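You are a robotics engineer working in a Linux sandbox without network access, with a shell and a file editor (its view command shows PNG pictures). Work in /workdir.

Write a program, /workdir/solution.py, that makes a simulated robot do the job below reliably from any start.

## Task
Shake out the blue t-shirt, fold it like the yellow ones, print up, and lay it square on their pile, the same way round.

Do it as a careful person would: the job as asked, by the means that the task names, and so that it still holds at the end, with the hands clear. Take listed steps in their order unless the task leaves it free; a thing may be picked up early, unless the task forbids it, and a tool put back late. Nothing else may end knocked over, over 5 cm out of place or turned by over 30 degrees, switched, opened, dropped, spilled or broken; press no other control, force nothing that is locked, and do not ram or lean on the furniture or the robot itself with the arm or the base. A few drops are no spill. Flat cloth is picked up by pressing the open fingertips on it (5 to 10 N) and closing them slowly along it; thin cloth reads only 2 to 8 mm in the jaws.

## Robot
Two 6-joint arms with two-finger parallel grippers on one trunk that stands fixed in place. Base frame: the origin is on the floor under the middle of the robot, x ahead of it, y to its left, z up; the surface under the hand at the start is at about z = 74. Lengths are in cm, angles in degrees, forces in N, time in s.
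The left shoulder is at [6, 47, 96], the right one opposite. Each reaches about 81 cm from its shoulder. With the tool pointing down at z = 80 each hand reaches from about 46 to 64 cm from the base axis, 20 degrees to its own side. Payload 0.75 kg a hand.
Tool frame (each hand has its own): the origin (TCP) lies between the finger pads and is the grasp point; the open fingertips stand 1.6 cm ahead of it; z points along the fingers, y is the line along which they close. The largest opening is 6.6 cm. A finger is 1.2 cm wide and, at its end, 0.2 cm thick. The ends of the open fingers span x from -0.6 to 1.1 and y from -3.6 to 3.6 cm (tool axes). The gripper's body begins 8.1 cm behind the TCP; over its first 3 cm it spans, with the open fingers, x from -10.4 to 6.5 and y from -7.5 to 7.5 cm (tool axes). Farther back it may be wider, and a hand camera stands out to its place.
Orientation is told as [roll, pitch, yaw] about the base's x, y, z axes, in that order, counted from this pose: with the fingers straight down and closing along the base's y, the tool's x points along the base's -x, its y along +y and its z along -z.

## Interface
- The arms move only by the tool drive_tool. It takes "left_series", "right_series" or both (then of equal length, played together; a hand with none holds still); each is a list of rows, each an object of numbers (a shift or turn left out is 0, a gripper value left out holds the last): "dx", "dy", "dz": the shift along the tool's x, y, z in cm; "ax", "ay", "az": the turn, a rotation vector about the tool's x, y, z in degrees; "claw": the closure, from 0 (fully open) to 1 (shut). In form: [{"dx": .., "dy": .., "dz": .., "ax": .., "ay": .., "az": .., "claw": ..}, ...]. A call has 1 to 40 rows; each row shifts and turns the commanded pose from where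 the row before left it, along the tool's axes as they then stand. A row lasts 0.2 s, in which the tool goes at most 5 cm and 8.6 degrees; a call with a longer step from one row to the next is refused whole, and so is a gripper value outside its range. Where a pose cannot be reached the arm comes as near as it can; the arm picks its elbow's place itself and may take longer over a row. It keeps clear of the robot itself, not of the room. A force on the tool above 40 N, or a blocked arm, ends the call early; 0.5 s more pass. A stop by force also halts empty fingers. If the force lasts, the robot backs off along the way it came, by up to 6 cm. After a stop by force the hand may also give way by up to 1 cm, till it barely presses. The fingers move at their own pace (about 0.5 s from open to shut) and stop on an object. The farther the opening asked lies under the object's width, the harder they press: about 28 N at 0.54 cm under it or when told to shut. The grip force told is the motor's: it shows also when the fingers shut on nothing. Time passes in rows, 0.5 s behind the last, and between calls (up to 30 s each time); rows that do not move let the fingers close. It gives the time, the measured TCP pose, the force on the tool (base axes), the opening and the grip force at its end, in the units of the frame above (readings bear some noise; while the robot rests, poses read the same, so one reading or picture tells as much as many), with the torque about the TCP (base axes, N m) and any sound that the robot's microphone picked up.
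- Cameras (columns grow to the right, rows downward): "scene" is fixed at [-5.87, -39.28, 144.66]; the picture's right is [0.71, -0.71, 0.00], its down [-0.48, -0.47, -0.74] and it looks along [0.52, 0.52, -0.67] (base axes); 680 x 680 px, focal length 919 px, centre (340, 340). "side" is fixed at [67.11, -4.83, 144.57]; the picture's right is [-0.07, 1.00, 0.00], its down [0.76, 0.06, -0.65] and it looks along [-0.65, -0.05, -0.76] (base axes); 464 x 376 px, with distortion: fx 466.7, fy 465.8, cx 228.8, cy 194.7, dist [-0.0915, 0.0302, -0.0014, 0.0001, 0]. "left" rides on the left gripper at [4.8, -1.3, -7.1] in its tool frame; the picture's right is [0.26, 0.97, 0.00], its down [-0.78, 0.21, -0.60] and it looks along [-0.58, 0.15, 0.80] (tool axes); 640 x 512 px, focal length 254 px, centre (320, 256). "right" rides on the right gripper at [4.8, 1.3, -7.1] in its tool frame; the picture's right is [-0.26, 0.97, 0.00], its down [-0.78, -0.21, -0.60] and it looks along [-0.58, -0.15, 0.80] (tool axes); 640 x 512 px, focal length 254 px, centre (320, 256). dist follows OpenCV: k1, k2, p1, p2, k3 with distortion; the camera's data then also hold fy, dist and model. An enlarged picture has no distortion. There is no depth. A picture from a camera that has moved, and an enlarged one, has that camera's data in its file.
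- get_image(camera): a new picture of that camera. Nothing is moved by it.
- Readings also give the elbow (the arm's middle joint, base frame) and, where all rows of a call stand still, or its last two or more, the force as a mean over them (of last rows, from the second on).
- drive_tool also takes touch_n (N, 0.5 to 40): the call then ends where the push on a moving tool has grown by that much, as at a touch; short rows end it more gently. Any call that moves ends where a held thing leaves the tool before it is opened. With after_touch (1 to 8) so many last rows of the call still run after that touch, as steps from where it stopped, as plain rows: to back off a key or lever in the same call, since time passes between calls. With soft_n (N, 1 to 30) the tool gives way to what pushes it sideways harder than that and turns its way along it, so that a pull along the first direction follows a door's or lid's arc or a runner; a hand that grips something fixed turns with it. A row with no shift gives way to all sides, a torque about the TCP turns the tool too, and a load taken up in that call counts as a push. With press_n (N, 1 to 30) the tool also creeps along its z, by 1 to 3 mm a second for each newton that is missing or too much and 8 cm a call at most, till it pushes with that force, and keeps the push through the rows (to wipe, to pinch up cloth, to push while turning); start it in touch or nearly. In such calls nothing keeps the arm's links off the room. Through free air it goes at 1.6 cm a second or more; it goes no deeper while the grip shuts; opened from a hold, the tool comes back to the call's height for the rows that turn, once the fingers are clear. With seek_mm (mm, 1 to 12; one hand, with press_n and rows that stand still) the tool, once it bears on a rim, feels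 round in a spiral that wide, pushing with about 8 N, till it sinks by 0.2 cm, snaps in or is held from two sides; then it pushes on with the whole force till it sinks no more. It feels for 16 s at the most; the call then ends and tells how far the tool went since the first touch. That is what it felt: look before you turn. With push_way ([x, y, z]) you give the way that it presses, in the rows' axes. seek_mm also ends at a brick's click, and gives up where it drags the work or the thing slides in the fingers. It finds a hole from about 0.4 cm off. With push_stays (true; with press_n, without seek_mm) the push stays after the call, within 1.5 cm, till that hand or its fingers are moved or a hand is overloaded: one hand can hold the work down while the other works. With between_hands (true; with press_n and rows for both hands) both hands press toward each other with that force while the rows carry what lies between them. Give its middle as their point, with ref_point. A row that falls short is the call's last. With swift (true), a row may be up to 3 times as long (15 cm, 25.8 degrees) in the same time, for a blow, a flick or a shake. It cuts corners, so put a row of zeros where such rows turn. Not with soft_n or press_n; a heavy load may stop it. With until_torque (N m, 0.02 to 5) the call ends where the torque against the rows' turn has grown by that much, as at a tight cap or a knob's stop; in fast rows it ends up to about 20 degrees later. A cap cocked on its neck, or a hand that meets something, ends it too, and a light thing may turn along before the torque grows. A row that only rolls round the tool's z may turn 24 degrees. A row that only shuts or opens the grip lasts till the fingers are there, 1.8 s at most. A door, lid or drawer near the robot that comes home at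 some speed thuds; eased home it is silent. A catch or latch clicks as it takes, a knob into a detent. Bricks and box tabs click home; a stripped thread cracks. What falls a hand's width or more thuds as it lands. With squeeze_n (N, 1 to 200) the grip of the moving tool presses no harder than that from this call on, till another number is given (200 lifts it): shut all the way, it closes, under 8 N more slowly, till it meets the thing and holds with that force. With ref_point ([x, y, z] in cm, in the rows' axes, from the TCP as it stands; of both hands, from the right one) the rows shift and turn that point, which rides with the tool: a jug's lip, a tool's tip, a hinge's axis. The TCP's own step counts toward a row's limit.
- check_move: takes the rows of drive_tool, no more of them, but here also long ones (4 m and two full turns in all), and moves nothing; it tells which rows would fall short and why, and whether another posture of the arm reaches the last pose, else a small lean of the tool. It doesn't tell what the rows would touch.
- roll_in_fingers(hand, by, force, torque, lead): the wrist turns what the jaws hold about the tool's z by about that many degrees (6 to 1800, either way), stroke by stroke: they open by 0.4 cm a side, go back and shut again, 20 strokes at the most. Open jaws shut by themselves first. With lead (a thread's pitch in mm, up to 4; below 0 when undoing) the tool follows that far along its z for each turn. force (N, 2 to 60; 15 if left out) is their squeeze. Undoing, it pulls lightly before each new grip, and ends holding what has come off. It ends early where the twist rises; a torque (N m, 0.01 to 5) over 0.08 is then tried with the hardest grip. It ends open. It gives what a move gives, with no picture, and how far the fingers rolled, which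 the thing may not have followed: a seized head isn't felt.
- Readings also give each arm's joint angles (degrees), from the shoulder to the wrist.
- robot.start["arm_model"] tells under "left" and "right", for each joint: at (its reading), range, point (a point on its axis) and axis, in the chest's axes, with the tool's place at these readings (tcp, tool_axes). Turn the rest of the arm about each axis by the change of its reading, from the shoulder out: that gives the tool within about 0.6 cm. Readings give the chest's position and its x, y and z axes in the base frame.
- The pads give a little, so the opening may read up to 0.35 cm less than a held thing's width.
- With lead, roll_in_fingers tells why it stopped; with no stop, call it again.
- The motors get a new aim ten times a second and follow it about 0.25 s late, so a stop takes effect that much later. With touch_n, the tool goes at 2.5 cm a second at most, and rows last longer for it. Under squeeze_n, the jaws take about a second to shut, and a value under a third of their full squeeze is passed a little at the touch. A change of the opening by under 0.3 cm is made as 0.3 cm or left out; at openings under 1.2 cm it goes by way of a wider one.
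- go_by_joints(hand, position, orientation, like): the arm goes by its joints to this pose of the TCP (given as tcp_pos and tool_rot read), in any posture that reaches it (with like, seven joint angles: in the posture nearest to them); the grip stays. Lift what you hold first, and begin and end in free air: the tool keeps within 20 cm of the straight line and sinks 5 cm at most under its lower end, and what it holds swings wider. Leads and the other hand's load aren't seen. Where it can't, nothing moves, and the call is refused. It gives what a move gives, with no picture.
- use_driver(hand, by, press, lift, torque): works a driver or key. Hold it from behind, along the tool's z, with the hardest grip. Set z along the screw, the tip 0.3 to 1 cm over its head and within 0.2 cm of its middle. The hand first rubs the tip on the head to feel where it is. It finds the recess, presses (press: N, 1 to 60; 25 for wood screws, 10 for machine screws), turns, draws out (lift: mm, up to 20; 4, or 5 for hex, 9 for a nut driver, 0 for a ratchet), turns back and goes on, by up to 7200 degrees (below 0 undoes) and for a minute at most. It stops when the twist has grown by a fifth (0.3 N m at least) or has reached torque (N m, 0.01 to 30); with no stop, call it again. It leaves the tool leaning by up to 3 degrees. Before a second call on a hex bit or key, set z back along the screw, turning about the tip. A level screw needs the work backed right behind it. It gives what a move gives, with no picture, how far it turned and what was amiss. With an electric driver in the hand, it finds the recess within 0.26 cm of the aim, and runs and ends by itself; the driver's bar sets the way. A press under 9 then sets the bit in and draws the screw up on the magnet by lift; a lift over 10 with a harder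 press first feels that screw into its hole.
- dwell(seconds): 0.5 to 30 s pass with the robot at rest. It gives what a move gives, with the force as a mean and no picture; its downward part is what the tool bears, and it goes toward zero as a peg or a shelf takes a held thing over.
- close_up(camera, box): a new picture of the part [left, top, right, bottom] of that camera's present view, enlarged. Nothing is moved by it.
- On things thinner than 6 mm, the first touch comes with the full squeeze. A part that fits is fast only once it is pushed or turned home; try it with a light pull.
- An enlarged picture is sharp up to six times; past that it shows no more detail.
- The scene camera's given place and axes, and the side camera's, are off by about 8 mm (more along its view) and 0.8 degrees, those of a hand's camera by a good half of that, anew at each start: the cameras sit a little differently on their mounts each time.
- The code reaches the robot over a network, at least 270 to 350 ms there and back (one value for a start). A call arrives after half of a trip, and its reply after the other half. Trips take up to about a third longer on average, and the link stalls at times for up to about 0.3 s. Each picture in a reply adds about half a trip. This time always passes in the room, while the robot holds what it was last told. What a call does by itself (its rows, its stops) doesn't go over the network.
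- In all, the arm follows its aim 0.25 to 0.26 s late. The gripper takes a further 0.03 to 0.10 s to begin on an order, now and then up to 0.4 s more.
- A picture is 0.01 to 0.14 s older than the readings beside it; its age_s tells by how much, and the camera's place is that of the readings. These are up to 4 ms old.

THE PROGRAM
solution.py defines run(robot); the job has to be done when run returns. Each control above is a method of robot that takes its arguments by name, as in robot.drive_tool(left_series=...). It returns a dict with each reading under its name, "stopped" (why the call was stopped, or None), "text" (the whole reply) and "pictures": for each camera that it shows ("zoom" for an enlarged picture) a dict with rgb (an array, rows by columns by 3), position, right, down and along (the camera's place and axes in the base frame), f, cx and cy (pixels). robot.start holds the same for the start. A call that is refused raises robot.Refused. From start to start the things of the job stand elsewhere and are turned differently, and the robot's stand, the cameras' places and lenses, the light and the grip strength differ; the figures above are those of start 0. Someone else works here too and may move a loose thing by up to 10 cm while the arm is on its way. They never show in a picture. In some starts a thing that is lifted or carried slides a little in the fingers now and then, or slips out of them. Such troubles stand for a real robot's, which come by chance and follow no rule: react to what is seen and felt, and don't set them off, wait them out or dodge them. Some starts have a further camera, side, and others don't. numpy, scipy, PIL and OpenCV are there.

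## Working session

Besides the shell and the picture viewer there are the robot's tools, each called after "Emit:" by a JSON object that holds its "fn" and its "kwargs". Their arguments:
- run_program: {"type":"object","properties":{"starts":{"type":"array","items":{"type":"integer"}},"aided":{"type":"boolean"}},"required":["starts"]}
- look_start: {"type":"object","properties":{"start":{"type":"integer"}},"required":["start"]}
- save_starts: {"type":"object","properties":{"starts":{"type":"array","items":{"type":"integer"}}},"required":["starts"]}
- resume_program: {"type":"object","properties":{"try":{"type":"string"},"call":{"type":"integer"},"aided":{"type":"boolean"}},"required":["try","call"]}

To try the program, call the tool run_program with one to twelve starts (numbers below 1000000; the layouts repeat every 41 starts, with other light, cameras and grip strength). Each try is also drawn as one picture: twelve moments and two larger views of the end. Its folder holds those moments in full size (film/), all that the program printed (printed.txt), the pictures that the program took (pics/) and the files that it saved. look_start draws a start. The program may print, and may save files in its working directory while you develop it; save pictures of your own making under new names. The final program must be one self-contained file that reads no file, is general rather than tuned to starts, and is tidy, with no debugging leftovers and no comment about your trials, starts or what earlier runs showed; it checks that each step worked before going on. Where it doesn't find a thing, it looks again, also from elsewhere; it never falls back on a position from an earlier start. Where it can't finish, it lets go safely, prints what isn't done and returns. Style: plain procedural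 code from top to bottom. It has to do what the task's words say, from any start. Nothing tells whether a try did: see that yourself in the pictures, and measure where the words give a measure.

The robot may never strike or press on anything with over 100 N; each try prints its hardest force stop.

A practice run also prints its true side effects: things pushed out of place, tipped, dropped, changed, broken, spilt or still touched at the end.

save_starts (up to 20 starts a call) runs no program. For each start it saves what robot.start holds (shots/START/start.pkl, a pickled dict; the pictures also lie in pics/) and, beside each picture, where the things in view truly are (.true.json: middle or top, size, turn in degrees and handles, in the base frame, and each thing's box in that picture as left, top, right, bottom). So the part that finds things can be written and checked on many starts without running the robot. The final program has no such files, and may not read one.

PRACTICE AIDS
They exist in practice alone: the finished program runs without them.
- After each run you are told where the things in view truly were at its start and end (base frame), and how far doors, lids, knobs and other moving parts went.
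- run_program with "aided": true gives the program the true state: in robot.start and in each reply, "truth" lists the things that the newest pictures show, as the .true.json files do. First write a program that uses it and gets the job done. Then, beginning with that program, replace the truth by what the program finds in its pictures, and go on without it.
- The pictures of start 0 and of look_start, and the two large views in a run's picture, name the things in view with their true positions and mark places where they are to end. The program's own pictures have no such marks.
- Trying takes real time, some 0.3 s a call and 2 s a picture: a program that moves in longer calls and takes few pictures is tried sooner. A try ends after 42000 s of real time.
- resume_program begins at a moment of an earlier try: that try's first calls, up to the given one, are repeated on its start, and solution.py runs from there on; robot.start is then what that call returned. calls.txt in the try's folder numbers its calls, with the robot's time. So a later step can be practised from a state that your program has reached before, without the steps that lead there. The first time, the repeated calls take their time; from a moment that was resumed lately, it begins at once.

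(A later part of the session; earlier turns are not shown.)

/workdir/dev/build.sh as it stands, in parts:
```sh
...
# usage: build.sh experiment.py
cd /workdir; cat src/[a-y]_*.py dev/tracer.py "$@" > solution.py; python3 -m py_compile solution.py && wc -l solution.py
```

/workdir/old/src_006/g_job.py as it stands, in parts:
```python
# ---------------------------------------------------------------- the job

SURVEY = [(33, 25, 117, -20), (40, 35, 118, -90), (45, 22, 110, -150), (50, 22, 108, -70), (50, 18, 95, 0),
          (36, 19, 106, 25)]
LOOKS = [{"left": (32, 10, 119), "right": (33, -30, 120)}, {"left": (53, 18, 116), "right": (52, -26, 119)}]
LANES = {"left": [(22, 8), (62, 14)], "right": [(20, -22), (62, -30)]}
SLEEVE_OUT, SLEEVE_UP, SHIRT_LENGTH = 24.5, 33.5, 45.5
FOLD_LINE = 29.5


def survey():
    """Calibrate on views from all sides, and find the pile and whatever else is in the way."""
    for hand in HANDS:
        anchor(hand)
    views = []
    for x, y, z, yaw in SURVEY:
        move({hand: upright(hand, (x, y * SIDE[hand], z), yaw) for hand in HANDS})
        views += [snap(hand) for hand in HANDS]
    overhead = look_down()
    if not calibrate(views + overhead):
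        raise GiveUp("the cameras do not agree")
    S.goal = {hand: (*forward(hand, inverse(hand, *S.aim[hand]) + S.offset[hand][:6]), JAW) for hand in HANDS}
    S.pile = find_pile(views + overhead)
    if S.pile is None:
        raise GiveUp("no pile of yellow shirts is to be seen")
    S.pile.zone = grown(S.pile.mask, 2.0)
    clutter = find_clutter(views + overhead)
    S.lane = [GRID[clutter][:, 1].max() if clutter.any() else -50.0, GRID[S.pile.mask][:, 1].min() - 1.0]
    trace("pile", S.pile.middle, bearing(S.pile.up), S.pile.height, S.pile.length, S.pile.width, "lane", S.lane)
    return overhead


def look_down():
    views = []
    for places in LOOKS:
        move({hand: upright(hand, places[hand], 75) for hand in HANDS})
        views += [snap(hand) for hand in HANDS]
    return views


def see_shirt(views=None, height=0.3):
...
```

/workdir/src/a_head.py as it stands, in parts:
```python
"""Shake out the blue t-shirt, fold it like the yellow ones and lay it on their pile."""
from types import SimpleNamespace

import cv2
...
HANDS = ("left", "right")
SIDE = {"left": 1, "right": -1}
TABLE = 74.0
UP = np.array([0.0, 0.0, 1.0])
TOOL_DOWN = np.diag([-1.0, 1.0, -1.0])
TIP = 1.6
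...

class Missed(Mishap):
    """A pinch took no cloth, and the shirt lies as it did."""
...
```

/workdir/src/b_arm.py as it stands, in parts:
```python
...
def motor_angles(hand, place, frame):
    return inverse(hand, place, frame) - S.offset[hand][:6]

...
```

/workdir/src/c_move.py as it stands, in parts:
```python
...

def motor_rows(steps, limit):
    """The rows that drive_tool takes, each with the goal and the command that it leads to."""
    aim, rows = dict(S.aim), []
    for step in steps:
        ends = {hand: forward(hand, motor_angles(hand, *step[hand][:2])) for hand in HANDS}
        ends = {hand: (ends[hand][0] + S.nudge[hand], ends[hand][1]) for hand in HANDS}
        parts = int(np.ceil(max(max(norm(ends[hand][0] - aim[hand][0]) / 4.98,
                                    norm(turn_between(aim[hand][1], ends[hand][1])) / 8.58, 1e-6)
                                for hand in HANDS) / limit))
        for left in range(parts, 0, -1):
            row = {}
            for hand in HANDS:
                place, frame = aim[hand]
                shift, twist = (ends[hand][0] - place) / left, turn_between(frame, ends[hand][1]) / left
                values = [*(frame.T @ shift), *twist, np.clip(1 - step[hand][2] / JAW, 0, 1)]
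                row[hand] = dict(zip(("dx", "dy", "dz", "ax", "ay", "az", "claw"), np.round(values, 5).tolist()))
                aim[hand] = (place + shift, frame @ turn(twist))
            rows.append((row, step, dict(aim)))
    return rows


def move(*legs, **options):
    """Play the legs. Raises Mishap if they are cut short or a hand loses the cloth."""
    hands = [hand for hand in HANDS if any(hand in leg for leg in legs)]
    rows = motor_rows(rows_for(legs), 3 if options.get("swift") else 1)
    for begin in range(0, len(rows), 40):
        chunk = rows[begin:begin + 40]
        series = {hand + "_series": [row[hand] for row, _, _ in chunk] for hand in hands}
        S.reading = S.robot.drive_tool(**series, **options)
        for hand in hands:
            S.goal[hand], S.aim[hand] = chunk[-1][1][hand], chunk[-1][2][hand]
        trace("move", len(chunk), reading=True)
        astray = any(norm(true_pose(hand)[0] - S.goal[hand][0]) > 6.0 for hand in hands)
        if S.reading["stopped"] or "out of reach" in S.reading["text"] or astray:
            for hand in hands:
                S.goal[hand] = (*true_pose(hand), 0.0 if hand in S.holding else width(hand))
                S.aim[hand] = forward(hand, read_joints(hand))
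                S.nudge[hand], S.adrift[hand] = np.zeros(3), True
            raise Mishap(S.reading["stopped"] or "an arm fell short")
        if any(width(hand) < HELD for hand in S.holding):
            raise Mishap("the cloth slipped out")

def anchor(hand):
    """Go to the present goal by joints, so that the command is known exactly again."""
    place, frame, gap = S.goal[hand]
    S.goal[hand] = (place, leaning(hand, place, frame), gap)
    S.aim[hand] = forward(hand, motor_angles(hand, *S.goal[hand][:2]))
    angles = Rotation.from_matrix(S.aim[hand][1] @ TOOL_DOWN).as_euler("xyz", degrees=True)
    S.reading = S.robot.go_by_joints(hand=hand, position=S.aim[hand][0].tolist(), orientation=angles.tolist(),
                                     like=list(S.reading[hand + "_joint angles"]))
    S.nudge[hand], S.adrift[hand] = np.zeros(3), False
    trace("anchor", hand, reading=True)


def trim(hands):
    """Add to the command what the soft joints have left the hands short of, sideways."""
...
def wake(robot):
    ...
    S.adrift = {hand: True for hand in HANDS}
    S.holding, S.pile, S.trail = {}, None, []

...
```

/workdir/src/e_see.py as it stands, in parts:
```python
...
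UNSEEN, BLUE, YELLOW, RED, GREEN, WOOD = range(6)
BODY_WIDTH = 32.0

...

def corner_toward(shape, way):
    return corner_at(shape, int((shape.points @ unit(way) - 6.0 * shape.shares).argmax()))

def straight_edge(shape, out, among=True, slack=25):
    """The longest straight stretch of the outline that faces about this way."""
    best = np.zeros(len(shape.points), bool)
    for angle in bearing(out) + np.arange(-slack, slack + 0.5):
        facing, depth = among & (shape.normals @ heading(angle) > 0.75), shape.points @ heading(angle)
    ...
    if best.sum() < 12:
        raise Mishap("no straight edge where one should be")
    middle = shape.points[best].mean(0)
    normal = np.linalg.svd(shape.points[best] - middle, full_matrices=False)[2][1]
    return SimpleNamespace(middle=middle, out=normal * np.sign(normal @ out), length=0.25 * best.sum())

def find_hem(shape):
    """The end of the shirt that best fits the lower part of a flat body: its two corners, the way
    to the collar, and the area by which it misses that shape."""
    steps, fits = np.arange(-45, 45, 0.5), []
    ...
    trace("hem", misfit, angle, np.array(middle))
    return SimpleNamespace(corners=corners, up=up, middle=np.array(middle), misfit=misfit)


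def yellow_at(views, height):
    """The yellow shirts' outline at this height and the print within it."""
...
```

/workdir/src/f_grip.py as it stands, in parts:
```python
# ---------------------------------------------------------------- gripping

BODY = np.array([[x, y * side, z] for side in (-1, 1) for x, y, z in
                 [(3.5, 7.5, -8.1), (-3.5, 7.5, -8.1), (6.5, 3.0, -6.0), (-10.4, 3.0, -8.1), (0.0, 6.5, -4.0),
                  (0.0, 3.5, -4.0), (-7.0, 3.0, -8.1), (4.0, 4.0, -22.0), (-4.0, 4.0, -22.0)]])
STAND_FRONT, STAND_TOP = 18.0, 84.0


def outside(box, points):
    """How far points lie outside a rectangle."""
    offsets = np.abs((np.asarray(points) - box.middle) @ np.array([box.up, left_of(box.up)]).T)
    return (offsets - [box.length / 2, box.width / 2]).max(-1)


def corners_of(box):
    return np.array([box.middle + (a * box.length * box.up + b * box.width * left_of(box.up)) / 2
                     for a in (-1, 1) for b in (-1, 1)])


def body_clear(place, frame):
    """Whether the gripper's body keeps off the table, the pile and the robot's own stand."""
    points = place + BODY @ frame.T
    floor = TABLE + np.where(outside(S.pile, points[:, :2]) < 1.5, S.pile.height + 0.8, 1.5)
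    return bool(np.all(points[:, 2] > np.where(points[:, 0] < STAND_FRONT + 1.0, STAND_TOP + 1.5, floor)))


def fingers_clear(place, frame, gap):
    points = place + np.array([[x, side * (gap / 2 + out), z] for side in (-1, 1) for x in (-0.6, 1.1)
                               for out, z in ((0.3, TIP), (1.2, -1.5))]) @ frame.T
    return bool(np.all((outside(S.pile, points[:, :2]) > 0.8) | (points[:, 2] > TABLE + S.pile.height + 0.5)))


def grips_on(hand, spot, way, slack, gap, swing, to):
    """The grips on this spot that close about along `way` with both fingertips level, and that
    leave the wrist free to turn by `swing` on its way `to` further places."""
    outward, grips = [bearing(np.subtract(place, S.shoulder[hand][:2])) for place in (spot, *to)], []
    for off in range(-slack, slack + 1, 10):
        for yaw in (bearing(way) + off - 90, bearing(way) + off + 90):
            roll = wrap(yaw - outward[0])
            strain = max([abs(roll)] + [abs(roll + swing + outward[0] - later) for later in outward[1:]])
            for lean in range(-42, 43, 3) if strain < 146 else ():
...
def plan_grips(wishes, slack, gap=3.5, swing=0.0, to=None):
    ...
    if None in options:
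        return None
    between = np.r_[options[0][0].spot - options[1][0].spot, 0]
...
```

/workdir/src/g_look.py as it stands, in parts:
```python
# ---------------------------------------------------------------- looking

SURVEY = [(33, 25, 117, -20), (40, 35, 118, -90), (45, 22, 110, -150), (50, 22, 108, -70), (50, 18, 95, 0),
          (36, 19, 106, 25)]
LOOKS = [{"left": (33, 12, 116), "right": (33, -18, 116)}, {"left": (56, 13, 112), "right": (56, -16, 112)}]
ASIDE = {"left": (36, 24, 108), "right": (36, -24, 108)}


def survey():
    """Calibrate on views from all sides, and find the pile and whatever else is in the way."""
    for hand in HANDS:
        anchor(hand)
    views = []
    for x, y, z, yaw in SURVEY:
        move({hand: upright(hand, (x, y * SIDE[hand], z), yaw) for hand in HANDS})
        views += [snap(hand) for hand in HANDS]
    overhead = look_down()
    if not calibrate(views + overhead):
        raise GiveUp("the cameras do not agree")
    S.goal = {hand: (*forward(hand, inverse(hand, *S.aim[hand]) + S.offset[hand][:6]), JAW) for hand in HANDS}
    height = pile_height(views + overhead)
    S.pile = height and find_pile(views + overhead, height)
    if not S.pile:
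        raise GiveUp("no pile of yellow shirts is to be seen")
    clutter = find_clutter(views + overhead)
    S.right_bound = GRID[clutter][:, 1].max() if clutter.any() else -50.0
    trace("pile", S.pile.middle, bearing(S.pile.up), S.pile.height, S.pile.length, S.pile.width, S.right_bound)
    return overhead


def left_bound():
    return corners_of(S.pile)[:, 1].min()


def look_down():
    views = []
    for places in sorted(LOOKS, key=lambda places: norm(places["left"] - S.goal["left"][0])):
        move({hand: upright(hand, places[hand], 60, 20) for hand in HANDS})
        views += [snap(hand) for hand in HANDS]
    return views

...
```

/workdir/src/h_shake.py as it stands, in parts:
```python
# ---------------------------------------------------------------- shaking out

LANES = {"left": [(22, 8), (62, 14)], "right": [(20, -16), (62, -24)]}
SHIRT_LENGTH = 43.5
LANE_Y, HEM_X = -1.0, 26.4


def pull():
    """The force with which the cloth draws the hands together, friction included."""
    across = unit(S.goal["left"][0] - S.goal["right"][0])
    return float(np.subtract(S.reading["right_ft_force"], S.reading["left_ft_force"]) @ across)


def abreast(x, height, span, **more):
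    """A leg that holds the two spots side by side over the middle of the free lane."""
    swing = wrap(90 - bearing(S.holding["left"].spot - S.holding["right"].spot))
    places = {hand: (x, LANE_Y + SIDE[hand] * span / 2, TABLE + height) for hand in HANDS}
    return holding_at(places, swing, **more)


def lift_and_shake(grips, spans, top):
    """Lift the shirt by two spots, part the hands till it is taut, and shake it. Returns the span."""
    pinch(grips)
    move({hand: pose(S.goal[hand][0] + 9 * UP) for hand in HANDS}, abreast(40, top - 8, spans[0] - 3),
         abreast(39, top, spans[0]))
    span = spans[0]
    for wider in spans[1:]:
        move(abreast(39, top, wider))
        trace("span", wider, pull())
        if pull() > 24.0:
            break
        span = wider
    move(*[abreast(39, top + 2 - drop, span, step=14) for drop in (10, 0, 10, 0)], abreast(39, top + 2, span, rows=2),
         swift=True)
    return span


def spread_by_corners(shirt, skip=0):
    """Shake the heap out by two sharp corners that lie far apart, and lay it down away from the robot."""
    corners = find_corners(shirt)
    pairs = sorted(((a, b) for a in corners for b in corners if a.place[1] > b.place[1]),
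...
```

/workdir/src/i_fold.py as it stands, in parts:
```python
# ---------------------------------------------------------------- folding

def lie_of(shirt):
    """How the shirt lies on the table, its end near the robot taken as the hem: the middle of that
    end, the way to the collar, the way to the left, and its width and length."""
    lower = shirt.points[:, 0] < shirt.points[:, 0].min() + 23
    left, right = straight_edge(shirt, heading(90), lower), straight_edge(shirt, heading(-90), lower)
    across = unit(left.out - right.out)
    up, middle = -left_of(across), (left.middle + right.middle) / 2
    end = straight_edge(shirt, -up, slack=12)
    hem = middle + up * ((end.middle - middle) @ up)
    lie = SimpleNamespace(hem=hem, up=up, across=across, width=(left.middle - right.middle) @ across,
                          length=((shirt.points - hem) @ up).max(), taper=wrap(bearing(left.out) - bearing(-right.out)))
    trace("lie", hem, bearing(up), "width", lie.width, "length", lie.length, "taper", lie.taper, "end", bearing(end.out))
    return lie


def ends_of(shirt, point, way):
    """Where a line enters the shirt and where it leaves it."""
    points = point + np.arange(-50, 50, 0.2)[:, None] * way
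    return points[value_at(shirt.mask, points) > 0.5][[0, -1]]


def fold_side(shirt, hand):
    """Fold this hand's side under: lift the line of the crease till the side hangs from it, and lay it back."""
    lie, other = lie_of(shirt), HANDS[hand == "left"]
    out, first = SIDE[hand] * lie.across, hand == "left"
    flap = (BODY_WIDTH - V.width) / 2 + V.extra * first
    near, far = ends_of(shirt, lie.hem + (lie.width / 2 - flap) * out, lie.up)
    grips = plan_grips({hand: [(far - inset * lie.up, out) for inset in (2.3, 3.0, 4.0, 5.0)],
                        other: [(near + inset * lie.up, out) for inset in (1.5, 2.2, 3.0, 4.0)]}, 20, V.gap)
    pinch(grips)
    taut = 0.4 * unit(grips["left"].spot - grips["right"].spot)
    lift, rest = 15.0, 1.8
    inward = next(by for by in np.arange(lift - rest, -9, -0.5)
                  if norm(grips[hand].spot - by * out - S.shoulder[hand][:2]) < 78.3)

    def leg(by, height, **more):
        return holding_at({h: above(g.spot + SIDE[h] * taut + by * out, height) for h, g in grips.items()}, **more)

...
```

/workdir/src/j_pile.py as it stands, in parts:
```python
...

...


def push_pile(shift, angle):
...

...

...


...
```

```bash
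cd /workdir; cp -r src old/src_011; python3 - <<'E'
import re
def sub(p,a,b,n=1):
    s=open(p).read(); assert s.count(a)>=1,(p,a); open(p,'w').write(s.replace(a,b) if n==0 else s.replace(a,b,n))
def cut(p,a,b,new):
    s=open(p).read(); i=s.index(a); j=s.index(b,i) if b else len(s); open(p,'w').write(s[:i]+new+s[j:])

p='src/a_head.py'
sub(p,'from types import SimpleNamespace\n','import re\nfrom copy import copy\nfrom types import SimpleNamespace\n')
sub(p,'SIDE = {"left": 1, "right": -1}\n','SIDE = {"left": 1, "right": -1}\nOTHER = {"left": "right", "right": "left"}\n')
cut(p,'class Missed','# ------','')
sub('src/b_arm.py','return inverse(hand, place, frame) - S.offset[hand][:6]','return inverse(hand, place + S.nudge[hand], frame) - S.offset[hand][:6]')

p='src/c_move.py'
cut(p,'def motor_rows','def trim','''def motor_rows(steps, limit):
    """The rows that drive_tool takes, each with its goal, the command that it leads to and the steps done by then."""
    aim, rows = dict(S.aim), []
    for number, step in enumerate(steps):
        ends = {hand: forward(hand, motor_angles(hand, *step[hand][:2])) for hand in HANDS}
        parts = int(np.ceil(max(max(norm(ends[hand][0] - aim[hand][0]) / 4.98,
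                                    norm(turn_between(aim[hand][1], ends[hand][1])) / 8.58, 1e-6)
                                for hand in HANDS) / limit))
        for left in range(parts, 0, -1):
            row = {}
            for hand in HANDS:
                place, frame = aim[hand]
                shift, twist = (ends[hand][0] - place) / left, turn_between(frame, ends[hand][1]) / left
                values = [*(frame.T @ shift), *twist, np.clip(1 - step[hand][2] / JAW, 0, 1)]
                row[hand] = dict(zip(("dx", "dy", "dz", "ax", "ay", "az", "claw"), np.round(values, 5).tolist()))
                aim[hand] = (place + shift, frame @ turn(twist))
            rows.append(SimpleNamespace(values=row, goal=step, aim=dict(aim), done=number + (left == 1)))
    return rows


def move(*legs, swift=False):
    """Play the legs. Raises Mishap if an arm is stopped or a hand loses the cloth."""
    hands = [hand for hand in HANDS if any(hand in leg for leg in legs)]
    steps = rows_for(legs)
    for _ in range(8):
        rows = motor_rows(steps, 3 if swift else 1)[:40]
        series = {hand + "_series": [row.values[hand] for row in rows] for hand in hands}
        S.reading = S.robot.drive_tool(**series, swift=swift)
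        stop = S.reading["stopped"] or ""
        stop_row = re.search(r"row (\\d+).*left the tool", stop)
        last = rows[int(stop_row.group(1)) - 1] if stop_row else rows[-1]
        astray = not stop and any(norm(true_pose(hand)[0] - last.goal[hand][0]) > 6.0 for hand in hands)
        for hand in hands:
            S.goal[hand], S.aim[hand] = last.goal[hand], last.aim[hand]
            S.adrift[hand] |= bool(stop or astray or "out of reach" in S.reading["text"])
            if stop or astray:
                S.goal[hand], S.aim[hand] = (*true_pose(hand), last.goal[hand][2]), forward(hand, read_joints(hand))
        trace("move", len(rows), reading=True)
        if any(width(hand) < HELD for hand in S.holding):
            raise Mishap("the cloth slipped out")
        if astray or stop and not stop_row:
            raise Mishap(stop or "an arm fell short")
        steps = steps[max(last.done - bool(stop), 0):]
        if not steps:
            return
    raise Mishap("the arms keep stopping")


def anchor(hand):
    """Go to the present goal by joints, so that the command is known exactly again."""
    place, frame, gap = S.goal[hand]
    S.nudge[hand], S.adrift[hand] = np.zeros(3), False
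    aim = forward(hand, motor_angles(hand, *rows_for([{}])[-1][hand][:2]))
    angles = Rotation.from_matrix(aim[1] @ TOOL_DOWN).as_euler("xyz", degrees=True)
    S.reading = S.robot.go_by_joints(hand=hand, position=aim[0].tolist(), orientation=angles.tolist(),
                                     like=list(S.reading[hand + "_joint angles"]))
    S.goal[hand], S.aim[hand] = rows_for([{}])[-1][hand], aim
    trace("anchor", hand, reading=True)


''')
cut(p,'def anchor','def trim','''def anchor(hand):
    """Go to the present goal by joints, so that the command is known exactly again."""
    S.nudge[hand], S.adrift[hand] = np.zeros(3), False
    goal = rows_for([{hand: pose()}])[-1][hand]
    aim = forward(hand, motor_angles(hand, *goal[:2]))
    angles = Rotation.from_matrix(aim[1] @ TOOL_DOWN).as_euler("xyz", degrees=True)
    S.reading = S.robot.go_by_joints(hand=hand, position=aim[0].tolist(), orientation=angles.tolist(),
                                     like=list(S.reading[hand + "_joint angles"]))
    S.goal[hand], S.aim[hand] = goal, aim
    trace("anchor", hand, reading=True)


''')
sub(p,'S.holding, S.pile, S.trail = {}, None, []','S.holding, S.released, S.print_up = {}, [], False\n    S.pile, S.load, S.trail = None, 0.0, []')

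p='src/e_see.py'
cut(p,'def corner_toward','def straight_edge','')
sub(p,'"""The longest straight stretch of the outline that faces about this way."""','"""The longest straight stretch of the outline that faces about this way, or None."""')
sub(p,'raise Mishap("no straight edge where one should be")','return None')
sub(p,'out=normal * np.sign(normal @ out), length=0.25 * best.sum())','out=normal * np.sign(normal @ out))')
sub(p,'def straight_edge(shape, out, among=True, slack=25):','def straight_edge(shape, out, among):')
sub(p,'np.arange(-slack, slack + 0.5)','np.arange(-25, 26)')
sub(p,'def yellow_at','''def lie_of(shirt):
    """How the shirt lies, if it is smooth and print up with its hem near the robot, else None: the hem's middle,
    the ways to the collar and to the left, its length and the sides that are not yet folded."""
    lower = shirt.points[:, 0] < shirt.points[:, 0].min() + 23
    edges = {hand: straight_edge(shirt, heading(90 * SIDE[hand]), lower) for hand in HANDS}
    end = straight_edge(shirt, heading(180), lower)
    if not (all(edges.values()) and end and area(shirt.ink) > 50):
        return None
    ink = GRID[shirt.ink].mean(0)
    halves = {hand: (edge.middle - ink) @ edge.out for hand, edge in edges.items()}
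    spread = [hand for hand in ("right", "left") if abs(halves[hand] - BODY_WIDTH / 2) < 2.0]
    up = unit(-end.out - sum(SIDE[hand] * left_of(edges[hand].out) for hand in spread or HANDS))
    hem = ink + ((end.middle - ink) @ up) * up
    length = ((shirt.points - hem) @ up).max()
    folded = [hand for hand in HANDS if 5.0 < halves[hand] < 10.5
              and (SIDE[hand] * (shirt.points - hem) @ left_of(up)).max() < halves[hand] + 2.6]
    trace("lie", hem, bearing(up), "halves", np.array(list(halves.values())), "length", length, "ink", norm(ink - hem), spread, folded)
    if (len(spread + folded) < 2 or abs(norm(ink - hem) - PRINT_PLACE) > 2.5
            or abs(length - SHIRT_LENGTH) > (1.6 if len(spread) == 2 else 3.5)):
        return None
    return SimpleNamespace(hem=hem, up=up, across=left_of(up), length=length, spread=spread)


def ends_of(shirt, point, way):
    """Where a line enters the shirt and where it leaves it."""
    points = point + np.arange(-50, 50, 0.2)[:, None] * way
    return points[value_at(shirt.mask, points) > 0.5][[0, -1]]


def has_moved(shirt, views):
    """Whether these views show bare table where the shirt was, or a shirt that was spread beyond its outline."""
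    charts = np.array([np.where(slant(view) < 55, classes_at(view, 0.3), UNSEEN) for view in views])
    bare, covered = area((charts == WOOD) & grown(shirt.mask, -1.0)), area((charts == BLUE) & ~grown(shirt.mask, 1.5))
    trace("moved", bare, covered)
    return bare > 6 or covered > 10 and lie_of(shirt) is not None


def yellow_at''')
sub(p,'BODY_WIDTH = 32.0','BODY_WIDTH, SHIRT_LENGTH, PRINT_PLACE = 32.0, 43.5, 25.4')
sub(p,'return SimpleNamespace(corners=corners, up=up, middle=np.array(middle), misfit=misfit)','return SimpleNamespace(corners=corners, misfit=misfit)')
sub(p,'its two corners, the way\n    to the collar, and the area by which it misses that shape."""','its corners, left and right as\n    seen from above, and the area by which it misses that shape."""')

open('src/f_grip.py','w').write('''

# ---------------------------------------------------------------- gripping

BODY = np.array([[x, y * side, z] for side in (-1, 1) for x, y, z in
                 [(3.5, 7.5, -8.1), (-3.5, 7.5, -8.1), (6.5, 3.0, -6.0), (-10.4, 3.0, -8.1), (0.0, 6.5, -4.0),
                  (0.0, 3.5, -4.0), (-7.0, 3.0, -8.1), (4.0, 4.0, -22.0), (-4.0, 4.0, -22.0)]])
STAND_FRONT, STAND_TOP = 18.0, 84.0
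PRESS = 0.5


def outside(box, points):
    """How far points lie outside a rectangle."""
    offsets = np.abs((np.asarray(points) - box.middle) @ np.array([box.up, left_of(box.up)]).T)
    return (offsets - [box.length / 2, box.width / 2]).max(-1)


def corners_of(box):
    return np.array([box.middle + (a * box.length * box.up + b * box.width * left_of(box.up)) / 2
                     for a in (-1, 1) for b in (-1, 1)])


def floor_at(spot):
    """The height at which fingertips come to bear on cloth at this spot."""
    return S.pile.height + 0.8 if outside(S.pile, spot) < 0 else 0.0


def body_clear(place, frame):
    """Whether the gripper's body keeps off the table, the pile and the robot's own stand."""
    points = place + BODY @ frame.T
    floor = TABLE + np.where(outside(S.pile, points[:, :2]) < 1.5, S.pile.height + S.load + 0.8, 1.5)
    return bool(np.all(points[:, 2] > np.where(points[:, 0] < STAND_FRONT + 1.0, STAND_TOP + 1.5, floor)))


def fingers_clear(place, frame, gap):
    points = place + np.array([[x, side * (gap / 2 + out), z] for side in (-1, 1) for x in (-0.6, 1.1)
                               for out, z in ((0.3, TIP), (1.2, -1.5))]) @ frame.T
    return bool(np.all((outside(S.pile, points[:, :2]) > 0.8) | (points[:, 2] > TABLE + S.pile.height)))


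def grips_on(hand, spot, way, slack, gap, swing=0.0, to=()):
    """The grips on this spot that close about along `way` with both fingertips level, and that
    leave the wrist free to turn by `swing` on its way `to` further places."""
    outward, grips = [bearing(np.subtract(place, S.shoulder[hand][:2])) for place in (spot, *to)], []
    for off in range(-slack, slack + 1, 10):
        for yaw in (bearing(way) + off - 90, bearing(way) + off + 90):
            roll = wrap(yaw - outward[0])
            strain = max([abs(roll)] + [abs(roll + swing + outward[0] - later) for later in outward[1:]])
            for lean in range(-42, 43, 3) if strain < 146 else ():
                frame = tool_axes([0, lean, yaw])
                place = above(spot, floor_at(spot)) - TIP * frame[:, 2]
                if (body_clear(place, frame) and fingers_clear(place, frame, gap) and reaches(hand, place, frame)
                        and reaches(hand, place + 6 * UP, frame)):
                    grips.append(SimpleNamespace(spot=spot, way=turned(way, off), yaw=yaw, frame=frame, gap=gap,
                                                 cost=abs(lean) + 0.6 * abs(off) + 0.1 * strain))
    return grips


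def plan_grips(wishes, slack, gap, swing=0.0, to=None):
    """The easiest grips for both hands that keep them apart, or None. Each hand's wishes are
    spots with a way to close along, the best first."""
    options = [next(filter(None, (grips_on(hand, spot, way, slack, gap, swing, to[hand] if to else ())
                                  for spot, way in wishes[hand])), None) for hand in HANDS]
    if None in options:
        return None
    between = np.r_[options[0][0].spot - options[1][0].spot, 0]
    bulges = [[(-side * (BODY - [0, 0, TIP]) @ grip.frame.T @ unit(between)).max() for grip in grips]
              for side, grips in zip((1, -1), options)]
    costs = np.add.outer(*[[grip.cost for grip in grips] for grips in options])
    costs[np.add.outer(*bulges) > norm(between) - 3.5] = np.inf
    best = np.unravel_index(costs.argmin(), costs.shape)
    return {hand: grips[index] for hand, grips, index in zip(HANDS, options, best)} if costs[best] < np.inf else None


def tips_at(hand, place, frame, gap=None, strict=True):
    """The pose that has the middle between the fingertips at this place, leaning if it must."""
    for lean in sorted(np.arange(-30, 100.0, 1.5), key=abs):
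        leaned = tilted(frame, place - S.shoulder[hand], lean)
        if reaches(hand, place - TIP * leaned[:, 2], leaned):
            return pose(place - TIP * leaned[:, 2], leaned, gap)
    if strict:
        raise Mishap("the %s hand cannot reach %s" % (hand, place.round()))
    return None


def holding_at(places, swing=0.0, trail=(0.0, 0.0), **more):
    """A leg that takes the held spots to these places, the hands turned by `swing` since the grip.
    Hands that are near each other keep their lean; their fingers trail by the vector `trail`, in degrees."""
    leg, near = {}, norm(np.subtract(places["left"], places["right"])) < 25
    for hand, grip in S.holding.items():
        frame = turn(swing * UP) @ (grip.frame if near else tool_axes([0, 0, grip.yaw]))
        for rise in np.arange(0, 4.1, 0.5):
            leg[hand] = tips_at(hand, places[hand] + rise * UP, tilted(frame, trail, norm(trail)), strict=rise == 4)
            if leg[hand] and body_clear(*leg[hand][:2]):
                break
    return leg | more


def pinch(shirt, grips, edge=False):
    """Press the open fingertips on the cloth and close them slowly. At an edge, the inner finger
    keeps its place while the outer one closes along the table."""
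    middle = np.mean([grip.spot for grip in grips.values()], axis=0)

    def leg(height, shut=0.0, apart=0.0, **more):
        poses = {}
        for hand, grip in grips.items():
            spot = grip.spot - edge * shut * grip.gap / 2 * grip.way
            spot = spot + max(0.0, apart - norm(grip.spot - middle)) * unit(grip.spot - middle)
            poses[hand] = tips_at(hand, above(spot, floor_at(grip.spot) + height), grip.frame, grip.gap * (1 - shut))
        return poses | more

    trace("pinch", [(g.spot.round(1), round(g.yaw), round(np.degrees(np.arccos(min(1, -g.frame[2, 2]))))) for g in grips.values()])
    move(leg(18.0, apart=15.0), leg(10.0))
    if has_moved(shirt, [snap(hand) for hand in grips]):
        raise Mishap("the shirt has been moved")
    move(leg(3.5))
    trim(grips)
    move(leg(0.7), leg(-PRESS), leg(-PRESS))
    move(leg(0.1 - PRESS, 1.0, rows=4 if edge else 6), leg(0.3 - PRESS, 1.0))
    S.holding = {hand: grip for hand, grip in grips.items() if width(hand) > HELD}
    if len(S.holding) < len(grips):
        raise Mishap("the pinch missed")


def let_go(way=(0.0, 0.0)):
    """Open the hands that are shut, draw them off the cloth along this way and lift them clear."""
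    hands, S.holding = [hand for hand in HANDS if S.goal[hand][2] < JAW], {}
    if not hands:
        return
    way, places = np.r_[way, 0], {hand: S.goal[hand][0] for hand in HANDS}
    between = (places["left"] - places["right"]) * [1, 1, 0]
    apart = unit(between) * (norm(between) < 25)
    S.released = [places[hand][:2] for hand in hands]
    move({hand: pose(places[hand] + 0.4 * UP + 0.4 * way, None, 3.0) for hand in hands} | {"rows": 2},
         {hand: pose(places[hand] + 1.5 * UP + 1.2 * way) for hand in hands} | {"rows": 2},
         {hand: pose(places[hand] + 5 * UP + 2.0 * way + 0.5 * SIDE[hand] * apart) for hand in hands},
         {hand: pose(np.r_[(places[hand] + 6 * SIDE[hand] * apart)[:2], max(places[hand][2] + 5, 97.0)], None, JAW)
          for hand in hands})
    S.nudge = {hand: np.zeros(3) for hand in HANDS}
''')

open('src/g_look.py','w').write('''

# ---------------------------------------------------------------- looking

SURVEY = [(33, 25, 117, -20), (40, 35, 118, -90), (45, 22, 110, -150), (50, 22, 108, -70), (50, 18, 95, 0),
          (36, 19, 106, 25)]
LOOKS = [{"left": (33, 12, 116), "right": (33, -18, 116)}, {"left": (56, 13, 112), "right": (56, -16, 112)}]


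def aside(hand):
    """A leg that takes this hand out of the other one's way."""
    return {hand: upright(hand, (34, 32 * SIDE[hand], 108), 60)}


def look_round(rise=0.0):
    views = []
    for x, y, z, yaw in SURVEY:
        move({hand: upright(hand, (x, y * SIDE[hand], z + rise), yaw) for hand in HANDS})
        views += [snap(hand) for hand in HANDS]
    return views


def look_down():
    views = []
    for places in sorted(LOOKS, key=lambda places: norm(places["left"] - S.goal["left"][0])):
        move({hand: upright(hand, places[hand], 60, 20) for hand in HANDS})
        views += [snap(hand) for hand in HANDS]
    return views


def look_at_pile():
    """Two views by the left hand from straight over the pile, turned against each other."""
    views, outward = [], bearing(S.pile.middle - S.shoulder["left"][:2])
    for yaw in (outward + 135, outward + 75):
        frame = tool_axes([0, 16, yaw])
        camera = above(S.pile.middle, S.pile.height + 37)
        move({"left": tips_at("left", camera - frame @ [4.8, -1.3, -7.1 - TIP], frame, JAW)} | aside("right"))
        views.append(snap("left"))
    return views


def survey():
    """Calibrate on views from all sides, and find the pile and whatever else is in the way."""
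    for rise in (0.0, 4.0, -3.0):
        views = look_round(rise) + look_down()
        agreed = calibrate(views)
        S.goal = {hand: (*forward(hand, inverse(hand, *S.aim[hand]) + S.offset[hand][:6]), JAW) for hand in HANDS}
        height = agreed and pile_height(views)
        S.pile = height and find_pile(views, height)
        if S.pile:
            clutter = find_clutter(views)
            S.right_bound = GRID[clutter][:, 1].max() if clutter.any() else -50.0
            trace("pile", S.pile.middle, bearing(S.pile.up), S.pile.height, S.pile.length, S.pile.width, S.right_bound)
            return
    raise GiveUp("the pile of yellow shirts is not to be seen")


def see_shirt():
    for look in (look_down, look_round):
        views = look()
        shirt = find_shirt(views, 0.3)
        if shirt:
            trace("seen", area(shirt.mask), area(shirt.ink), shirt=shirt, views=views)
            return shirt
    raise Mishap("the blue shirt is not to be seen")


def see_pile():
    """Bring the pile's place up to date by the shirt on top of it. Returns whether that was seen."""
    for look in (look_at_pile, look_down):
        views = look()
        blue = find_shirt(views, S.pile.height + 1.0) if S.load else None
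        top = box_of(blue.mask, S.pile.up) if blue else find_pile(views, S.pile.height)
        if top and max(abs(top.length - S.pile.length), abs(top.width - S.pile.width)) < 3.0:
            S.pile.middle, S.pile.up = top.middle, top.up
            trace("pile", top.middle, bearing(top.up), top.length, top.width)
            return True
    return False


# ---------------------------------------------------------------- sliding the pile

PUSH_SKEW, PUSH_TURN, PILE_RADIUS = 35, 2.6, 11.5


def left_bound():
    return corners_of(S.pile)[:, 1].min()


def push_toward(middle, up):
    """The push on one of the pile's sides that brings it nearest to this place: the way into that
    side, the shift and its angle to that way, and the turn."""
    shift, angle = middle - S.pile.middle, wrap(bearing(up) - bearing(S.pile.up))
    inward = left_of(S.pile.up) * (1 if shift @ left_of(turned(S.pile.up, angle / 2)) > 0 else -1)
    wanted = wrap(bearing(shift) - angle / 2 - bearing(inward))
    skew = np.clip(wanted, -PUSH_SKEW, PUSH_SKEW)
    shift = turned(shift, skew - wanted) * heading(skew - wanted)[0]
    most = PUSH_TURN * norm(shift) + 5
    return SimpleNamespace(inward=inward, shift=shift, skew=skew, angle=np.clip(angle, -most, most))


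def push_pile(middle, up):
    """Slide the pile sideways and turn it, with the left hand's open fingertips low on its side."""
    pile, push = S.pile, push_toward(middle, up)
    along = (-pile.width / 2 * np.tan(np.radians(push.skew))
             - PILE_RADIUS ** 2 * np.radians(push.angle) / max(norm(push.shift), 1.0))
    contact = np.clip(along, 5.0 - pile.length / 2, pile.length / 2 - 5.0) * left_of(push.inward)
    stops = [(0.0, 4.2, 20.0), (0.0, 3.8, pile.height + S.load + 3), (0.0, 3.4, 0.8), (0.0, 1.7, 0.8), (0.0, 0.2, 0.8)]
    stops += [(share, -0.3, 0.8) for share in (0.25, 0.5, 0.75, 1.0)] + [(1.0, 3.2, 1.2), (1.0, 4.0, 20.0)]

    def path(frame):
        poses = []
        for share, back, height in stops:
            place = (pile.middle + share * turned(push.shift, (share - 1) * push.angle / 2)
                     + turned(contact - (pile.width / 2 + back) * push.inward, share * push.angle))
            now = turn(UP * share * push.angle) @ frame
            poses.append((above(place, height) - TIP * now[:, 2], now))
        return poses

    paths = (path(tilted(tool_axes([0, 0, bearing(push.inward) + flip]), push.inward, lean))
             for lean in (20, 14, 8, 0, -8, -16) for flip in (0, 180))
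    poses = next((poses for poses in paths if all(reaches("left", *stop) for stop in poses[1:-1])
                  and all(body_clear(*stop) for stop in poses[1:5])), None)
    trace("push", push.shift, push.angle, push.skew, along, bearing(push.inward), poses and poses[2][1][:, 2])
    if poses is None:
        raise Mishap("the pile's side is out of reach")
    legs = [{"left": pose(*stop, JAW)} for stop in poses]
    move(legs[0] | aside("right"), legs[1])
    trim(["left"])
    move(*[leg | {"step": 1.5} for leg in legs[2:-1]], legs[-1])
    pile.middle, pile.up, S.nudge["left"] = pile.middle + push.shift, turned(pile.up, push.angle), np.zeros(3)
    see_pile()


def slide_pile(middle, up):
    """Push the pile to this place for a while, noting where it came from."""
    S.trail.append(copy(S.pile))
    push_pile(middle, up)


def put_pile_back():
    """Slide the pile back the way that it came, by as few pushes as will do. Returns whether it is back."""
    def miss(goal, push):
        angle = wrap(bearing(goal.up) - bearing(S.pile.up)) - (push.angle if push else 0)
        return max(norm(goal.middle - S.pile.middle - (push.shift if push else 0)), abs(angle) / 5)

    for _ in range(len(S.trail) + 2):
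        if not S.trail or miss(S.trail[0], None) < 2.5:
            return True
        index = next((index for index, goal in enumerate(S.trail) if miss(goal, push_toward(goal.middle, goal.up)) < 1.5),
                     len(S.trail) - 1)
        goal = S.trail[index]
        del S.trail[max(index, 1):]
        push_pile(goal.middle, goal.up)
    return miss(S.trail[0], None) < 4.5
''')

open('src/h_shake.py','w').write('''

# ---------------------------------------------------------------- shaking out

LANE_Y, HEM_X = 0.5, 26.4
LANES = {"left": [(22, 9), (62, 15)], "right": [(20, -15), (62, -23)]}


def on_pile(shirt):
    return area(shirt.mask & (outside(S.pile, GRID) < 0)) > 30


def make_room():
    """Slide the pile to the left if it stands where the shirt is to be spread."""
    if left_bound() < LANE_Y + 20.0 and see_pile():
        far = max(LANE_Y + 23.0 - left_bound(), 5.0)
        angle = np.clip(-bearing(S.pile.up), -PUSH_TURN * far, 0)
        slide_pile(S.pile.middle + far * heading(95), turned(S.pile.up, angle))


def corner_grips(shirt, left, right, turn_to=90, to=LANES):
    """Grips on two corners of the shirt or a little way along its edges, or None."""
    wishes = {}
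    for hand, corner in zip(HANDS, (left, right)):
        near = [corner_at(shirt, (corner.index + step) % len(shirt.points)) for step in (0, -6, 6, -12, 12)]
        wishes[hand] = [(point.place - 0.85 * point.out, point.out) for point in near]
    return plan_grips(wishes, 40, 3.5, turn_to - 90 + wrap(90 - bearing(left.place - right.place)), to)


def held_span(grips):
    return norm(np.subtract(*[grip.spot - grip.way * grip.gap / 2 for grip in grips.values()]))


def pull():
    """The force with which the cloth draws the hands together, friction included."""
    across = unit(S.goal["left"][0] - S.goal["right"][0])
    return float(np.subtract(S.reading["right_ft_force"], S.reading["left_ft_force"]) @ across)


def abreast(x, height, span, y=LANE_Y, turn_to=90, **more):
    """A leg that holds the two spots level and side by side, the left one in the direction `turn_to`."""
    swing = turn_to - 90 + wrap(90 - bearing(S.holding["left"].spot - S.holding["right"].spot))
    places = {hand: above((x, y) + SIDE[hand] * span / 2 * heading(turn_to), height) for hand in HANDS}
    return holding_at(places, swing, **more)


def lift_and_shake(shirt, grips, spans, top):
    """Lift the shirt by two corners, part the hands till it is taut, and shake it. Returns the span."""
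    pinch(shirt, grips, edge=True)
    span = spans[0]
    move({hand: pose(S.goal[hand][0] + 9 * UP) for hand in HANDS}, abreast(40, top - 8, max(span - 3, 25)),
         abreast(39, top, span))
    for wider in spans[1:]:
        move(abreast(39, top, wider))
        trace("span", wider, pull())
        if pull() > 24.0:
            break
        span = wider
    move(*[abreast(39, top + 2 - drop, span, step=14) for drop in (10, 0, 10, 0)], abreast(39, top + 2, span, rows=2),
         swift=True)
    return span


def spread_by_corners(shirt):
    """Shake the shirt out by two sharp corners that lie far apart, and lay it down away from the robot."""
    def fresh(corner):
        return all(norm(corner.place - place) > 7 for place in S.released)

    if on_pile(shirt):
        return False
    make_room()
    corners = find_corners(shirt)
    pairs = sorted(((a, b) for a in corners for b in corners if a.place[1] > b.place[1] and norm(a.place - b.place) > 15
                    and (fresh(a) or fresh(b))), key=lambda p: 12 * (p[0].share + p[1].share) - norm(p[0].place - p[1].place))
    grips = next(filter(None, (corner_grips(shirt, *pair) for pair in pairs[:6])), None)
    if not grips:
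        return False
    span = lift_and_shake(shirt, grips, np.arange(43, np.clip(held_span(grips), 25, 42), -3.4)[::-1], 38.0)
    room = min(span, 2 * (left_bound() - LANE_Y - 3))
    move(abreast(32, 37.0, span, step=3.0), abreast(54, 8.0, room, step=4.0), abreast(62, 2.5, room, step=3.0))
    let_go()
    return True


def spread_by_hem(shirt):
    """Shake the shirt out by its hem's corners and lay it down toward the robot, print up. If the hands
    would have to cross for that, lay it down turned by a quarter, to be taken anew."""
    hem = find_hem(shirt)
    if hem.misfit > 45 or on_pile(shirt):
        return False
    make_room()
    natural = sorted(hem.corners, key=lambda corner: -corner.place[1])
    print_up = S.print_up or area(shirt.ink) > 8
    left, right = hem.corners if print_up else hem.corners[::-1] if area(shirt.mask) > 1250 else natural
    grips = abs(wrap(bearing(left.place - right.place) - 90)) < 115 and corner_grips(shirt, left, right)
    quarter = not grips and left is not natural[0]
    if quarter:
        grips = corner_grips(shirt, *natural, 180, {"left": [(29, -24), (29, 2)], "right": [(59, -24), (59, 2)]})
    if not grips:
        return False
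    top, far = SHIRT_LENGTH + 4.0, HEM_X + SHIRT_LENGTH
    span = lift_and_shake(shirt, grips, [held_span(grips) + 0.6], top)
    if quarter:
        side = max(S.right_bound + 9, -26)
        move(abreast(43, top, span, -8, 135), abreast(44, top - 3, span, side, 180, step=3.5),
             abreast(44, 2 - side, span, side, 180), abreast(44, 2.0, span, 2, 180, step=3.5))
    else:
        move(abreast(far, top - 3, span, step=3.5), abreast(far, top - 5, span, rows=2),
             abreast(HEM_X + 1.5, 3.0, span, trail=(-12, 0), step=3.5), abreast(HEM_X, 1.6, span, trail=(-12, 0)))
    let_go((0.0, 0.3) if quarter else (-0.3, 0.0))
    S.print_up = quarter
    return True


def trail_into_lane(hand):
    """Shake the shirt by the one hand that holds it, and lay it down stretched across the lane."""
    def leg(x, y, height, **more):
        return {hand: tips_at(hand, above((x, y), height), tool_axes([0, 0, -40 * SIDE[hand]]))} | more

    near, far = min(LANE_Y + 10 * SIDE[hand], left_bound() - 9), LANE_Y - 10 * SIDE[hand]
    move({hand: pose(np.r_[S.goal[hand][0][:2], max(S.goal[hand][0][2], TABLE + 22)])} | aside(OTHER[hand]),
         leg(44, near, 50))
    move(*[leg(44, near, 50 - drop, step=14) for drop in (10, 0, 10, 0)], leg(44, near, 50, rows=2), swift=True)
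    move(leg(55, far, 44, step=3.5), leg(55, far, 32), leg(34, near, 2.5, step=3.5))
    let_go()


def drag_into_lane(shirt):
    """Take the shirt by one hand at a corner that it reaches, off the pile too, and stretch it out in the lane."""
    S.load = 0.0
    spots = [(corner, corner.place - inset * corner.out) for corner in find_corners(shirt) for inset in (2.2, 5.0)]
    for corner, spot in sorted(spots, key=lambda pair: norm(pair[0].place - pair[1]) - 0.1 * norm(pair[1] - shirt.middle)):
        for hand in HANDS if spot[1] > 0 else HANDS[::-1]:
            grips = grips_on(hand, spot, corner.out, 90, 3.5)
            if grips:
                move(aside(OTHER[hand]))
                pinch(shirt, {hand: min(grips, key=lambda grip: grip.cost)})
                trail_into_lane(hand)
                return True
    return False
''')

open('src/i_fold.py','w').write('''

# ---------------------------------------------------------------- folding

def fold_side(shirt):
    """Fold one side under: lift the line of the crease till the side hangs from it, and lay it back. The first
    crease is set farther in, since laying the second one draws some of it out again."""
    lie = lie_of(shirt)
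    if not (lie and lie.spread):
        return False
    hand, first = lie.spread[0], len(lie.spread) == 2
    out, half = SIDE[hand] * lie.across, S.pile.width / 2 - V.narrow + (-1.2 if first else 0.4)
    near, far = ends_of(shirt, lie.hem + (half + V.taper) * out, unit(SHIRT_LENGTH * lie.up - 2 * V.taper * out))
    grips = plan_grips({hand: [(far - inset * lie.up, out) for inset in (2.3, 3.0, 4.0, 5.0)],
                        OTHER[hand]: [(near + inset * lie.up, out) for inset in (1.5, 2.2, 3.0, 4.0)]}, 20, 4.0)
    if not grips:
        return False
    pinch(shirt, grips)
    taut = 0.4 * unit(grips["left"].spot - grips["right"].spot)
    lift, rest = 15.0, 1.8
    inward = next(by for by in np.arange(lift - rest, -9, -0.5)
                  if norm(grips[hand].spot - by * out - S.shoulder[hand][:2]) < 78.3)
    end = lift - rest - inward + (1.2 if first else -0.3)

    def leg(by, height, **more):
        return holding_at({h: above(g.spot + SIDE[h] * taut + by * out, height) for h, g in grips.items()}, **more)

    trace("fold", inward, end)
    move(leg(-0.15 * inward, 3.0, step=2.5), leg(-0.6 * inward, 0.6 * lift, step=3.0), leg(-inward, lift, step=3.0),
         leg(-inward, lift, rows=2), leg(end - 5.5, rest + 3, step=2.5))
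    trim(HANDS)
    move(leg(end, rest, step=1.5), leg(end, rest))
    let_go(out)
    return True
''')

open('src/j_pile.py','w').write('''

# ---------------------------------------------------------------- onto the pile

def overreach(pile):
    """By how much the right hand is short of ease in laying a shirt on this pile."""
    far, near = (pile.middle + along * pile.up - 5 * left_of(pile.up) for along in (14.0, -9.0))
    shoulder = S.shoulder["right"][:2]
    return max(norm(far - shoulder) - 77, 0) + max(norm(near - shoulder) - 69, 0) + max(29.0 - near[0], 0)


def draw_pile_near(bound):
    """Slide the pile toward the right hand until that reaches its far end, but not past y = bound."""
    if not see_pile():
        raise Mishap("the pile of yellow shirts is not to be seen")
    options = [(overreach(S.pile) - 1.0, None)]
    for far in range(3, 30):
        for skew in (15, 0, -15, -30):
            for angle in np.linspace(-1, 1, 15) * min(42, PUSH_TURN * far):
                pile = copy(S.pile)
                pile.middle = pile.middle + far * heading(bearing(pile.up) - 90 + skew + angle / 2)
                pile.up = turned(pile.up, angle)
                if corners_of(pile)[:, 1].min() > bound and corners_of(pile)[:, 0].min() > 25.5:
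                    options.append((overreach(pile) + 0.1 * far + 0.03 * abs(angle) + 0.01 * abs(skew), pile))
    goal = min(options, key=lambda option: option[0])[1]
    if goal:
        slide_pile(goal.middle, goal.up)
    trace("reach", overreach(S.pile), left_bound(), bound)


def lay_on_pile(shirt):
    """Lift the strip by the line of its cross fold, so that its halves hang back to back, and lay it on the
    pile from the collar's end back."""
    lie, pile = lie_of(shirt), S.pile
    if not lie or lie.spread:
        return False
    draw_pile_near(shirt.points[:, 1].max() + 3.0)
    edges = dict(zip(HANDS, ends_of(shirt, lie.hem + (lie.length - pile.length - 0.5) * lie.up, -lie.across)))
    centre, swing = (edges["left"] + edges["right"]) / 2, wrap(bearing(pile.up) - bearing(lie.up))
    plans = (plan_grips({hand: [(centre + SIDE[hand] * half * lie.across, lie.up)] for hand in HANDS}, 10, V.take_gap,
                        swing, {hand: corners_of(pile)[(hand == "left")::2] for hand in HANDS})
             for half in (4.6, 4.9, 5.3, 5.8))
    grips = next(filter(None, plans), None)
    if not grips:
        return False
    pinch(shirt, grips)
    hanging = pile.length - 1.0
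    sideways = {hand: (grip.spot - centre) @ lie.across + 0.3 * SIDE[hand] for hand, grip in grips.items()}
    ends = {hand: pile.middle + (1.8 - pile.length / 2) * pile.up + sideways[hand] * left_of(pile.up) for hand in HANDS}
    start = next((by for by in np.arange(hanging + 2.0, 12, -0.5)
                  if norm(ends["right"] + by * pile.up - S.shoulder["right"][:2]) < 78.5), 12.0)

    def lifted(height, **more):
        return holding_at({hand: above(centre + sideways[hand] * lie.across, height) for hand in HANDS}, **more)

    def over(by, height, trail=0.0, **more):
        return holding_at({hand: above(ends[hand] + by * pile.up, pile.height + height) for hand in HANDS}, swing,
                          trail * pile.up, **more)

    trace("lay", hanging, start, swing)
    move(lifted(4, step=2.0), lifted(hanging + pile.height + 4, step=3.0))
    move(over(start - 4, hanging + 3.5, step=3.0), over(start, hanging + 2.5, step=2.0, rows=3))
    film("hang", HANDS)
    move(over(start - 2, hanging - 1, step=2.5), over(0.5 * hanging, 0.55 * hanging, 8, step=2.5),
         over(3, 4.5, 15, step=2.5))
    trim(HANDS)
    move(over(0, 1.8, 15, step=1.5), over(0, 1.8, 15))
    let_go(-pile.up)
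    S.load = 3.0
    return True


def lies_neatly():
    """Whether the blue shirt lies square on the pile, about its size, with its print up and the right way round."""
    views = look_at_pile()
    shirt = find_shirt(views, S.pile.height + 1.0)
    if not shirt or area(shirt.ink) < 50:
        return False
    top, axes = box_of(shirt.mask, S.pile.up), np.array([S.pile.up, left_of(S.pile.up)])
    excess = np.abs([top.length - S.pile.length, top.width - S.pile.width])
    offset, ink = axes @ (top.middle - S.pile.middle), axes @ (GRID[shirt.ink].mean(0) - top.middle)
    trace("seen", area(shirt.mask), area(shirt.ink), shirt=shirt, views=views)
    trace("top", offset, wrap(bearing(top.up) - bearing(S.pile.up)), top.length, top.width, area(shirt.mask) / top.length / top.width, ink)
    film("top")
    return bool(excess.max() < 2.7 and (np.abs(offset) + excess / 2).max() < 2.5 and ink[0] < -2.5 and abs(ink[1]) < 2.0
                and top.up @ S.pile.up > heading(8)[0] and area(shirt.mask) > 0.85 * top.length * top.width)
''')

open('src/k_main.py','w').write('''

# ---------------------------------------------------------------- the job

STEPS = (lay_on_pile, fold_side, spread_by_hem, spread_by_corners, drag_into_lane)
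MOST_STEPS = 24


def clear_hands():
    """Lay down what a mishap has left in the hands, let go, and bring the hands to known poses in free air."""
    held, S.holding = [hand for hand in S.holding if width(hand) > HELD], {}
    if len(held) == 1 and S.goal[held[0]][0][2] > TABLE + 20:
        trail_into_lane(held[0])
    elif held:
        places = {hand: S.goal[hand][0] for hand in held}
        move({hand: pose(above(place, min(place[2] - TABLE, floor_at(place[:2]) + 6))) for hand, place in places.items()})
    let_go()
    low = [hand for hand in HANDS if S.goal[hand][0][2] < TABLE + 19]
    if low:
        move({hand: pose(above(S.goal[hand][0], 23)) for hand in low})
    for hand in HANDS:
        if S.adrift[hand]:
            anchor(hand)


def take_step(failed):
    """Look at the shirt and take the furthest step that its state allows and that has not failed thrice in a row."""
    shirt = see_shirt()
    for step in STEPS:
        if failed.count(step) < 3:
            failed.append(step)
            trace("STEP", step.__name__)
            if step(shirt):
                failed.clear()
                return step
            failed.pop()
    raise GiveUp("the blue shirt cannot be gripped where it lies")


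def do_job():
    failed = []
    for _ in range(MOST_STEPS):
        try:
            clear_hands()
            if not S.pile:
                survey()
            if take_step(failed) is lay_on_pile and lies_neatly():
                return
        except (Mishap, S.robot.Refused) as trouble:
            trace("MISHAP", trouble)
            print("Looking again:", trouble)
    raise GiveUp("the blue shirt did not come to lie neatly on the pile")


def tidy_up():
    """Let go of everything and put the pile back. Returns whether it is back in its place."""
    for _ in range(3):
        try:
            clear_hands()
            return put_pile_back()
        except (Mishap, S.robot.Refused) as trouble:
            trace("MISHAP", trouble)
            print("Looking again:", trouble)
    return False


def run(robot):
    wake(robot)
    try:
        do_job()
        print("The blue shirt lies folded on the pile.")
    except GiveUp as reason:
        print("Not done:", reason)
    if not tidy_up():
        print("Not done: the pile is not back in its place")
''')
E
cat > dev/e9.py <<'E'


V=SimpleNamespace()
_run=run; _neat=lies_neatly
def run(robot):
    global MOST_STEPS, lies_neatly, print
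    k=start_id()%12 if 'STARTS' not in globals() or start_id() not in STARTS else STARTS.index(start_id())
    V.take_gap=[4.5,5.5,6.4][k%3]; V.narrow=[0.8,1.25][k//3%2]; V.taper=[0.0,0.6][k//6]
    MOST_STEPS=8
    def lies_neatly():
        ok=_neat(); print('neat',ok); return True
    S.robot=robot; trace('variant',vars(V))
    try: _run(robot); film('end')
    except Exception as e:
        import traceback; trace('STOP',traceback.format_exc()); print('stop:',repr(e)[:80])
STARTS=[41,54,59,63, 43,45,77,51,52,58,66,68]
E
sed -i 's#src/\[a-y\]_\*.py dev/tracer.py#src/[a-y]_*.py dev/tracer.py#' dev/build.sh; bash dev/build.sh dev/e9.py
```

```text
1343 solution.py
```

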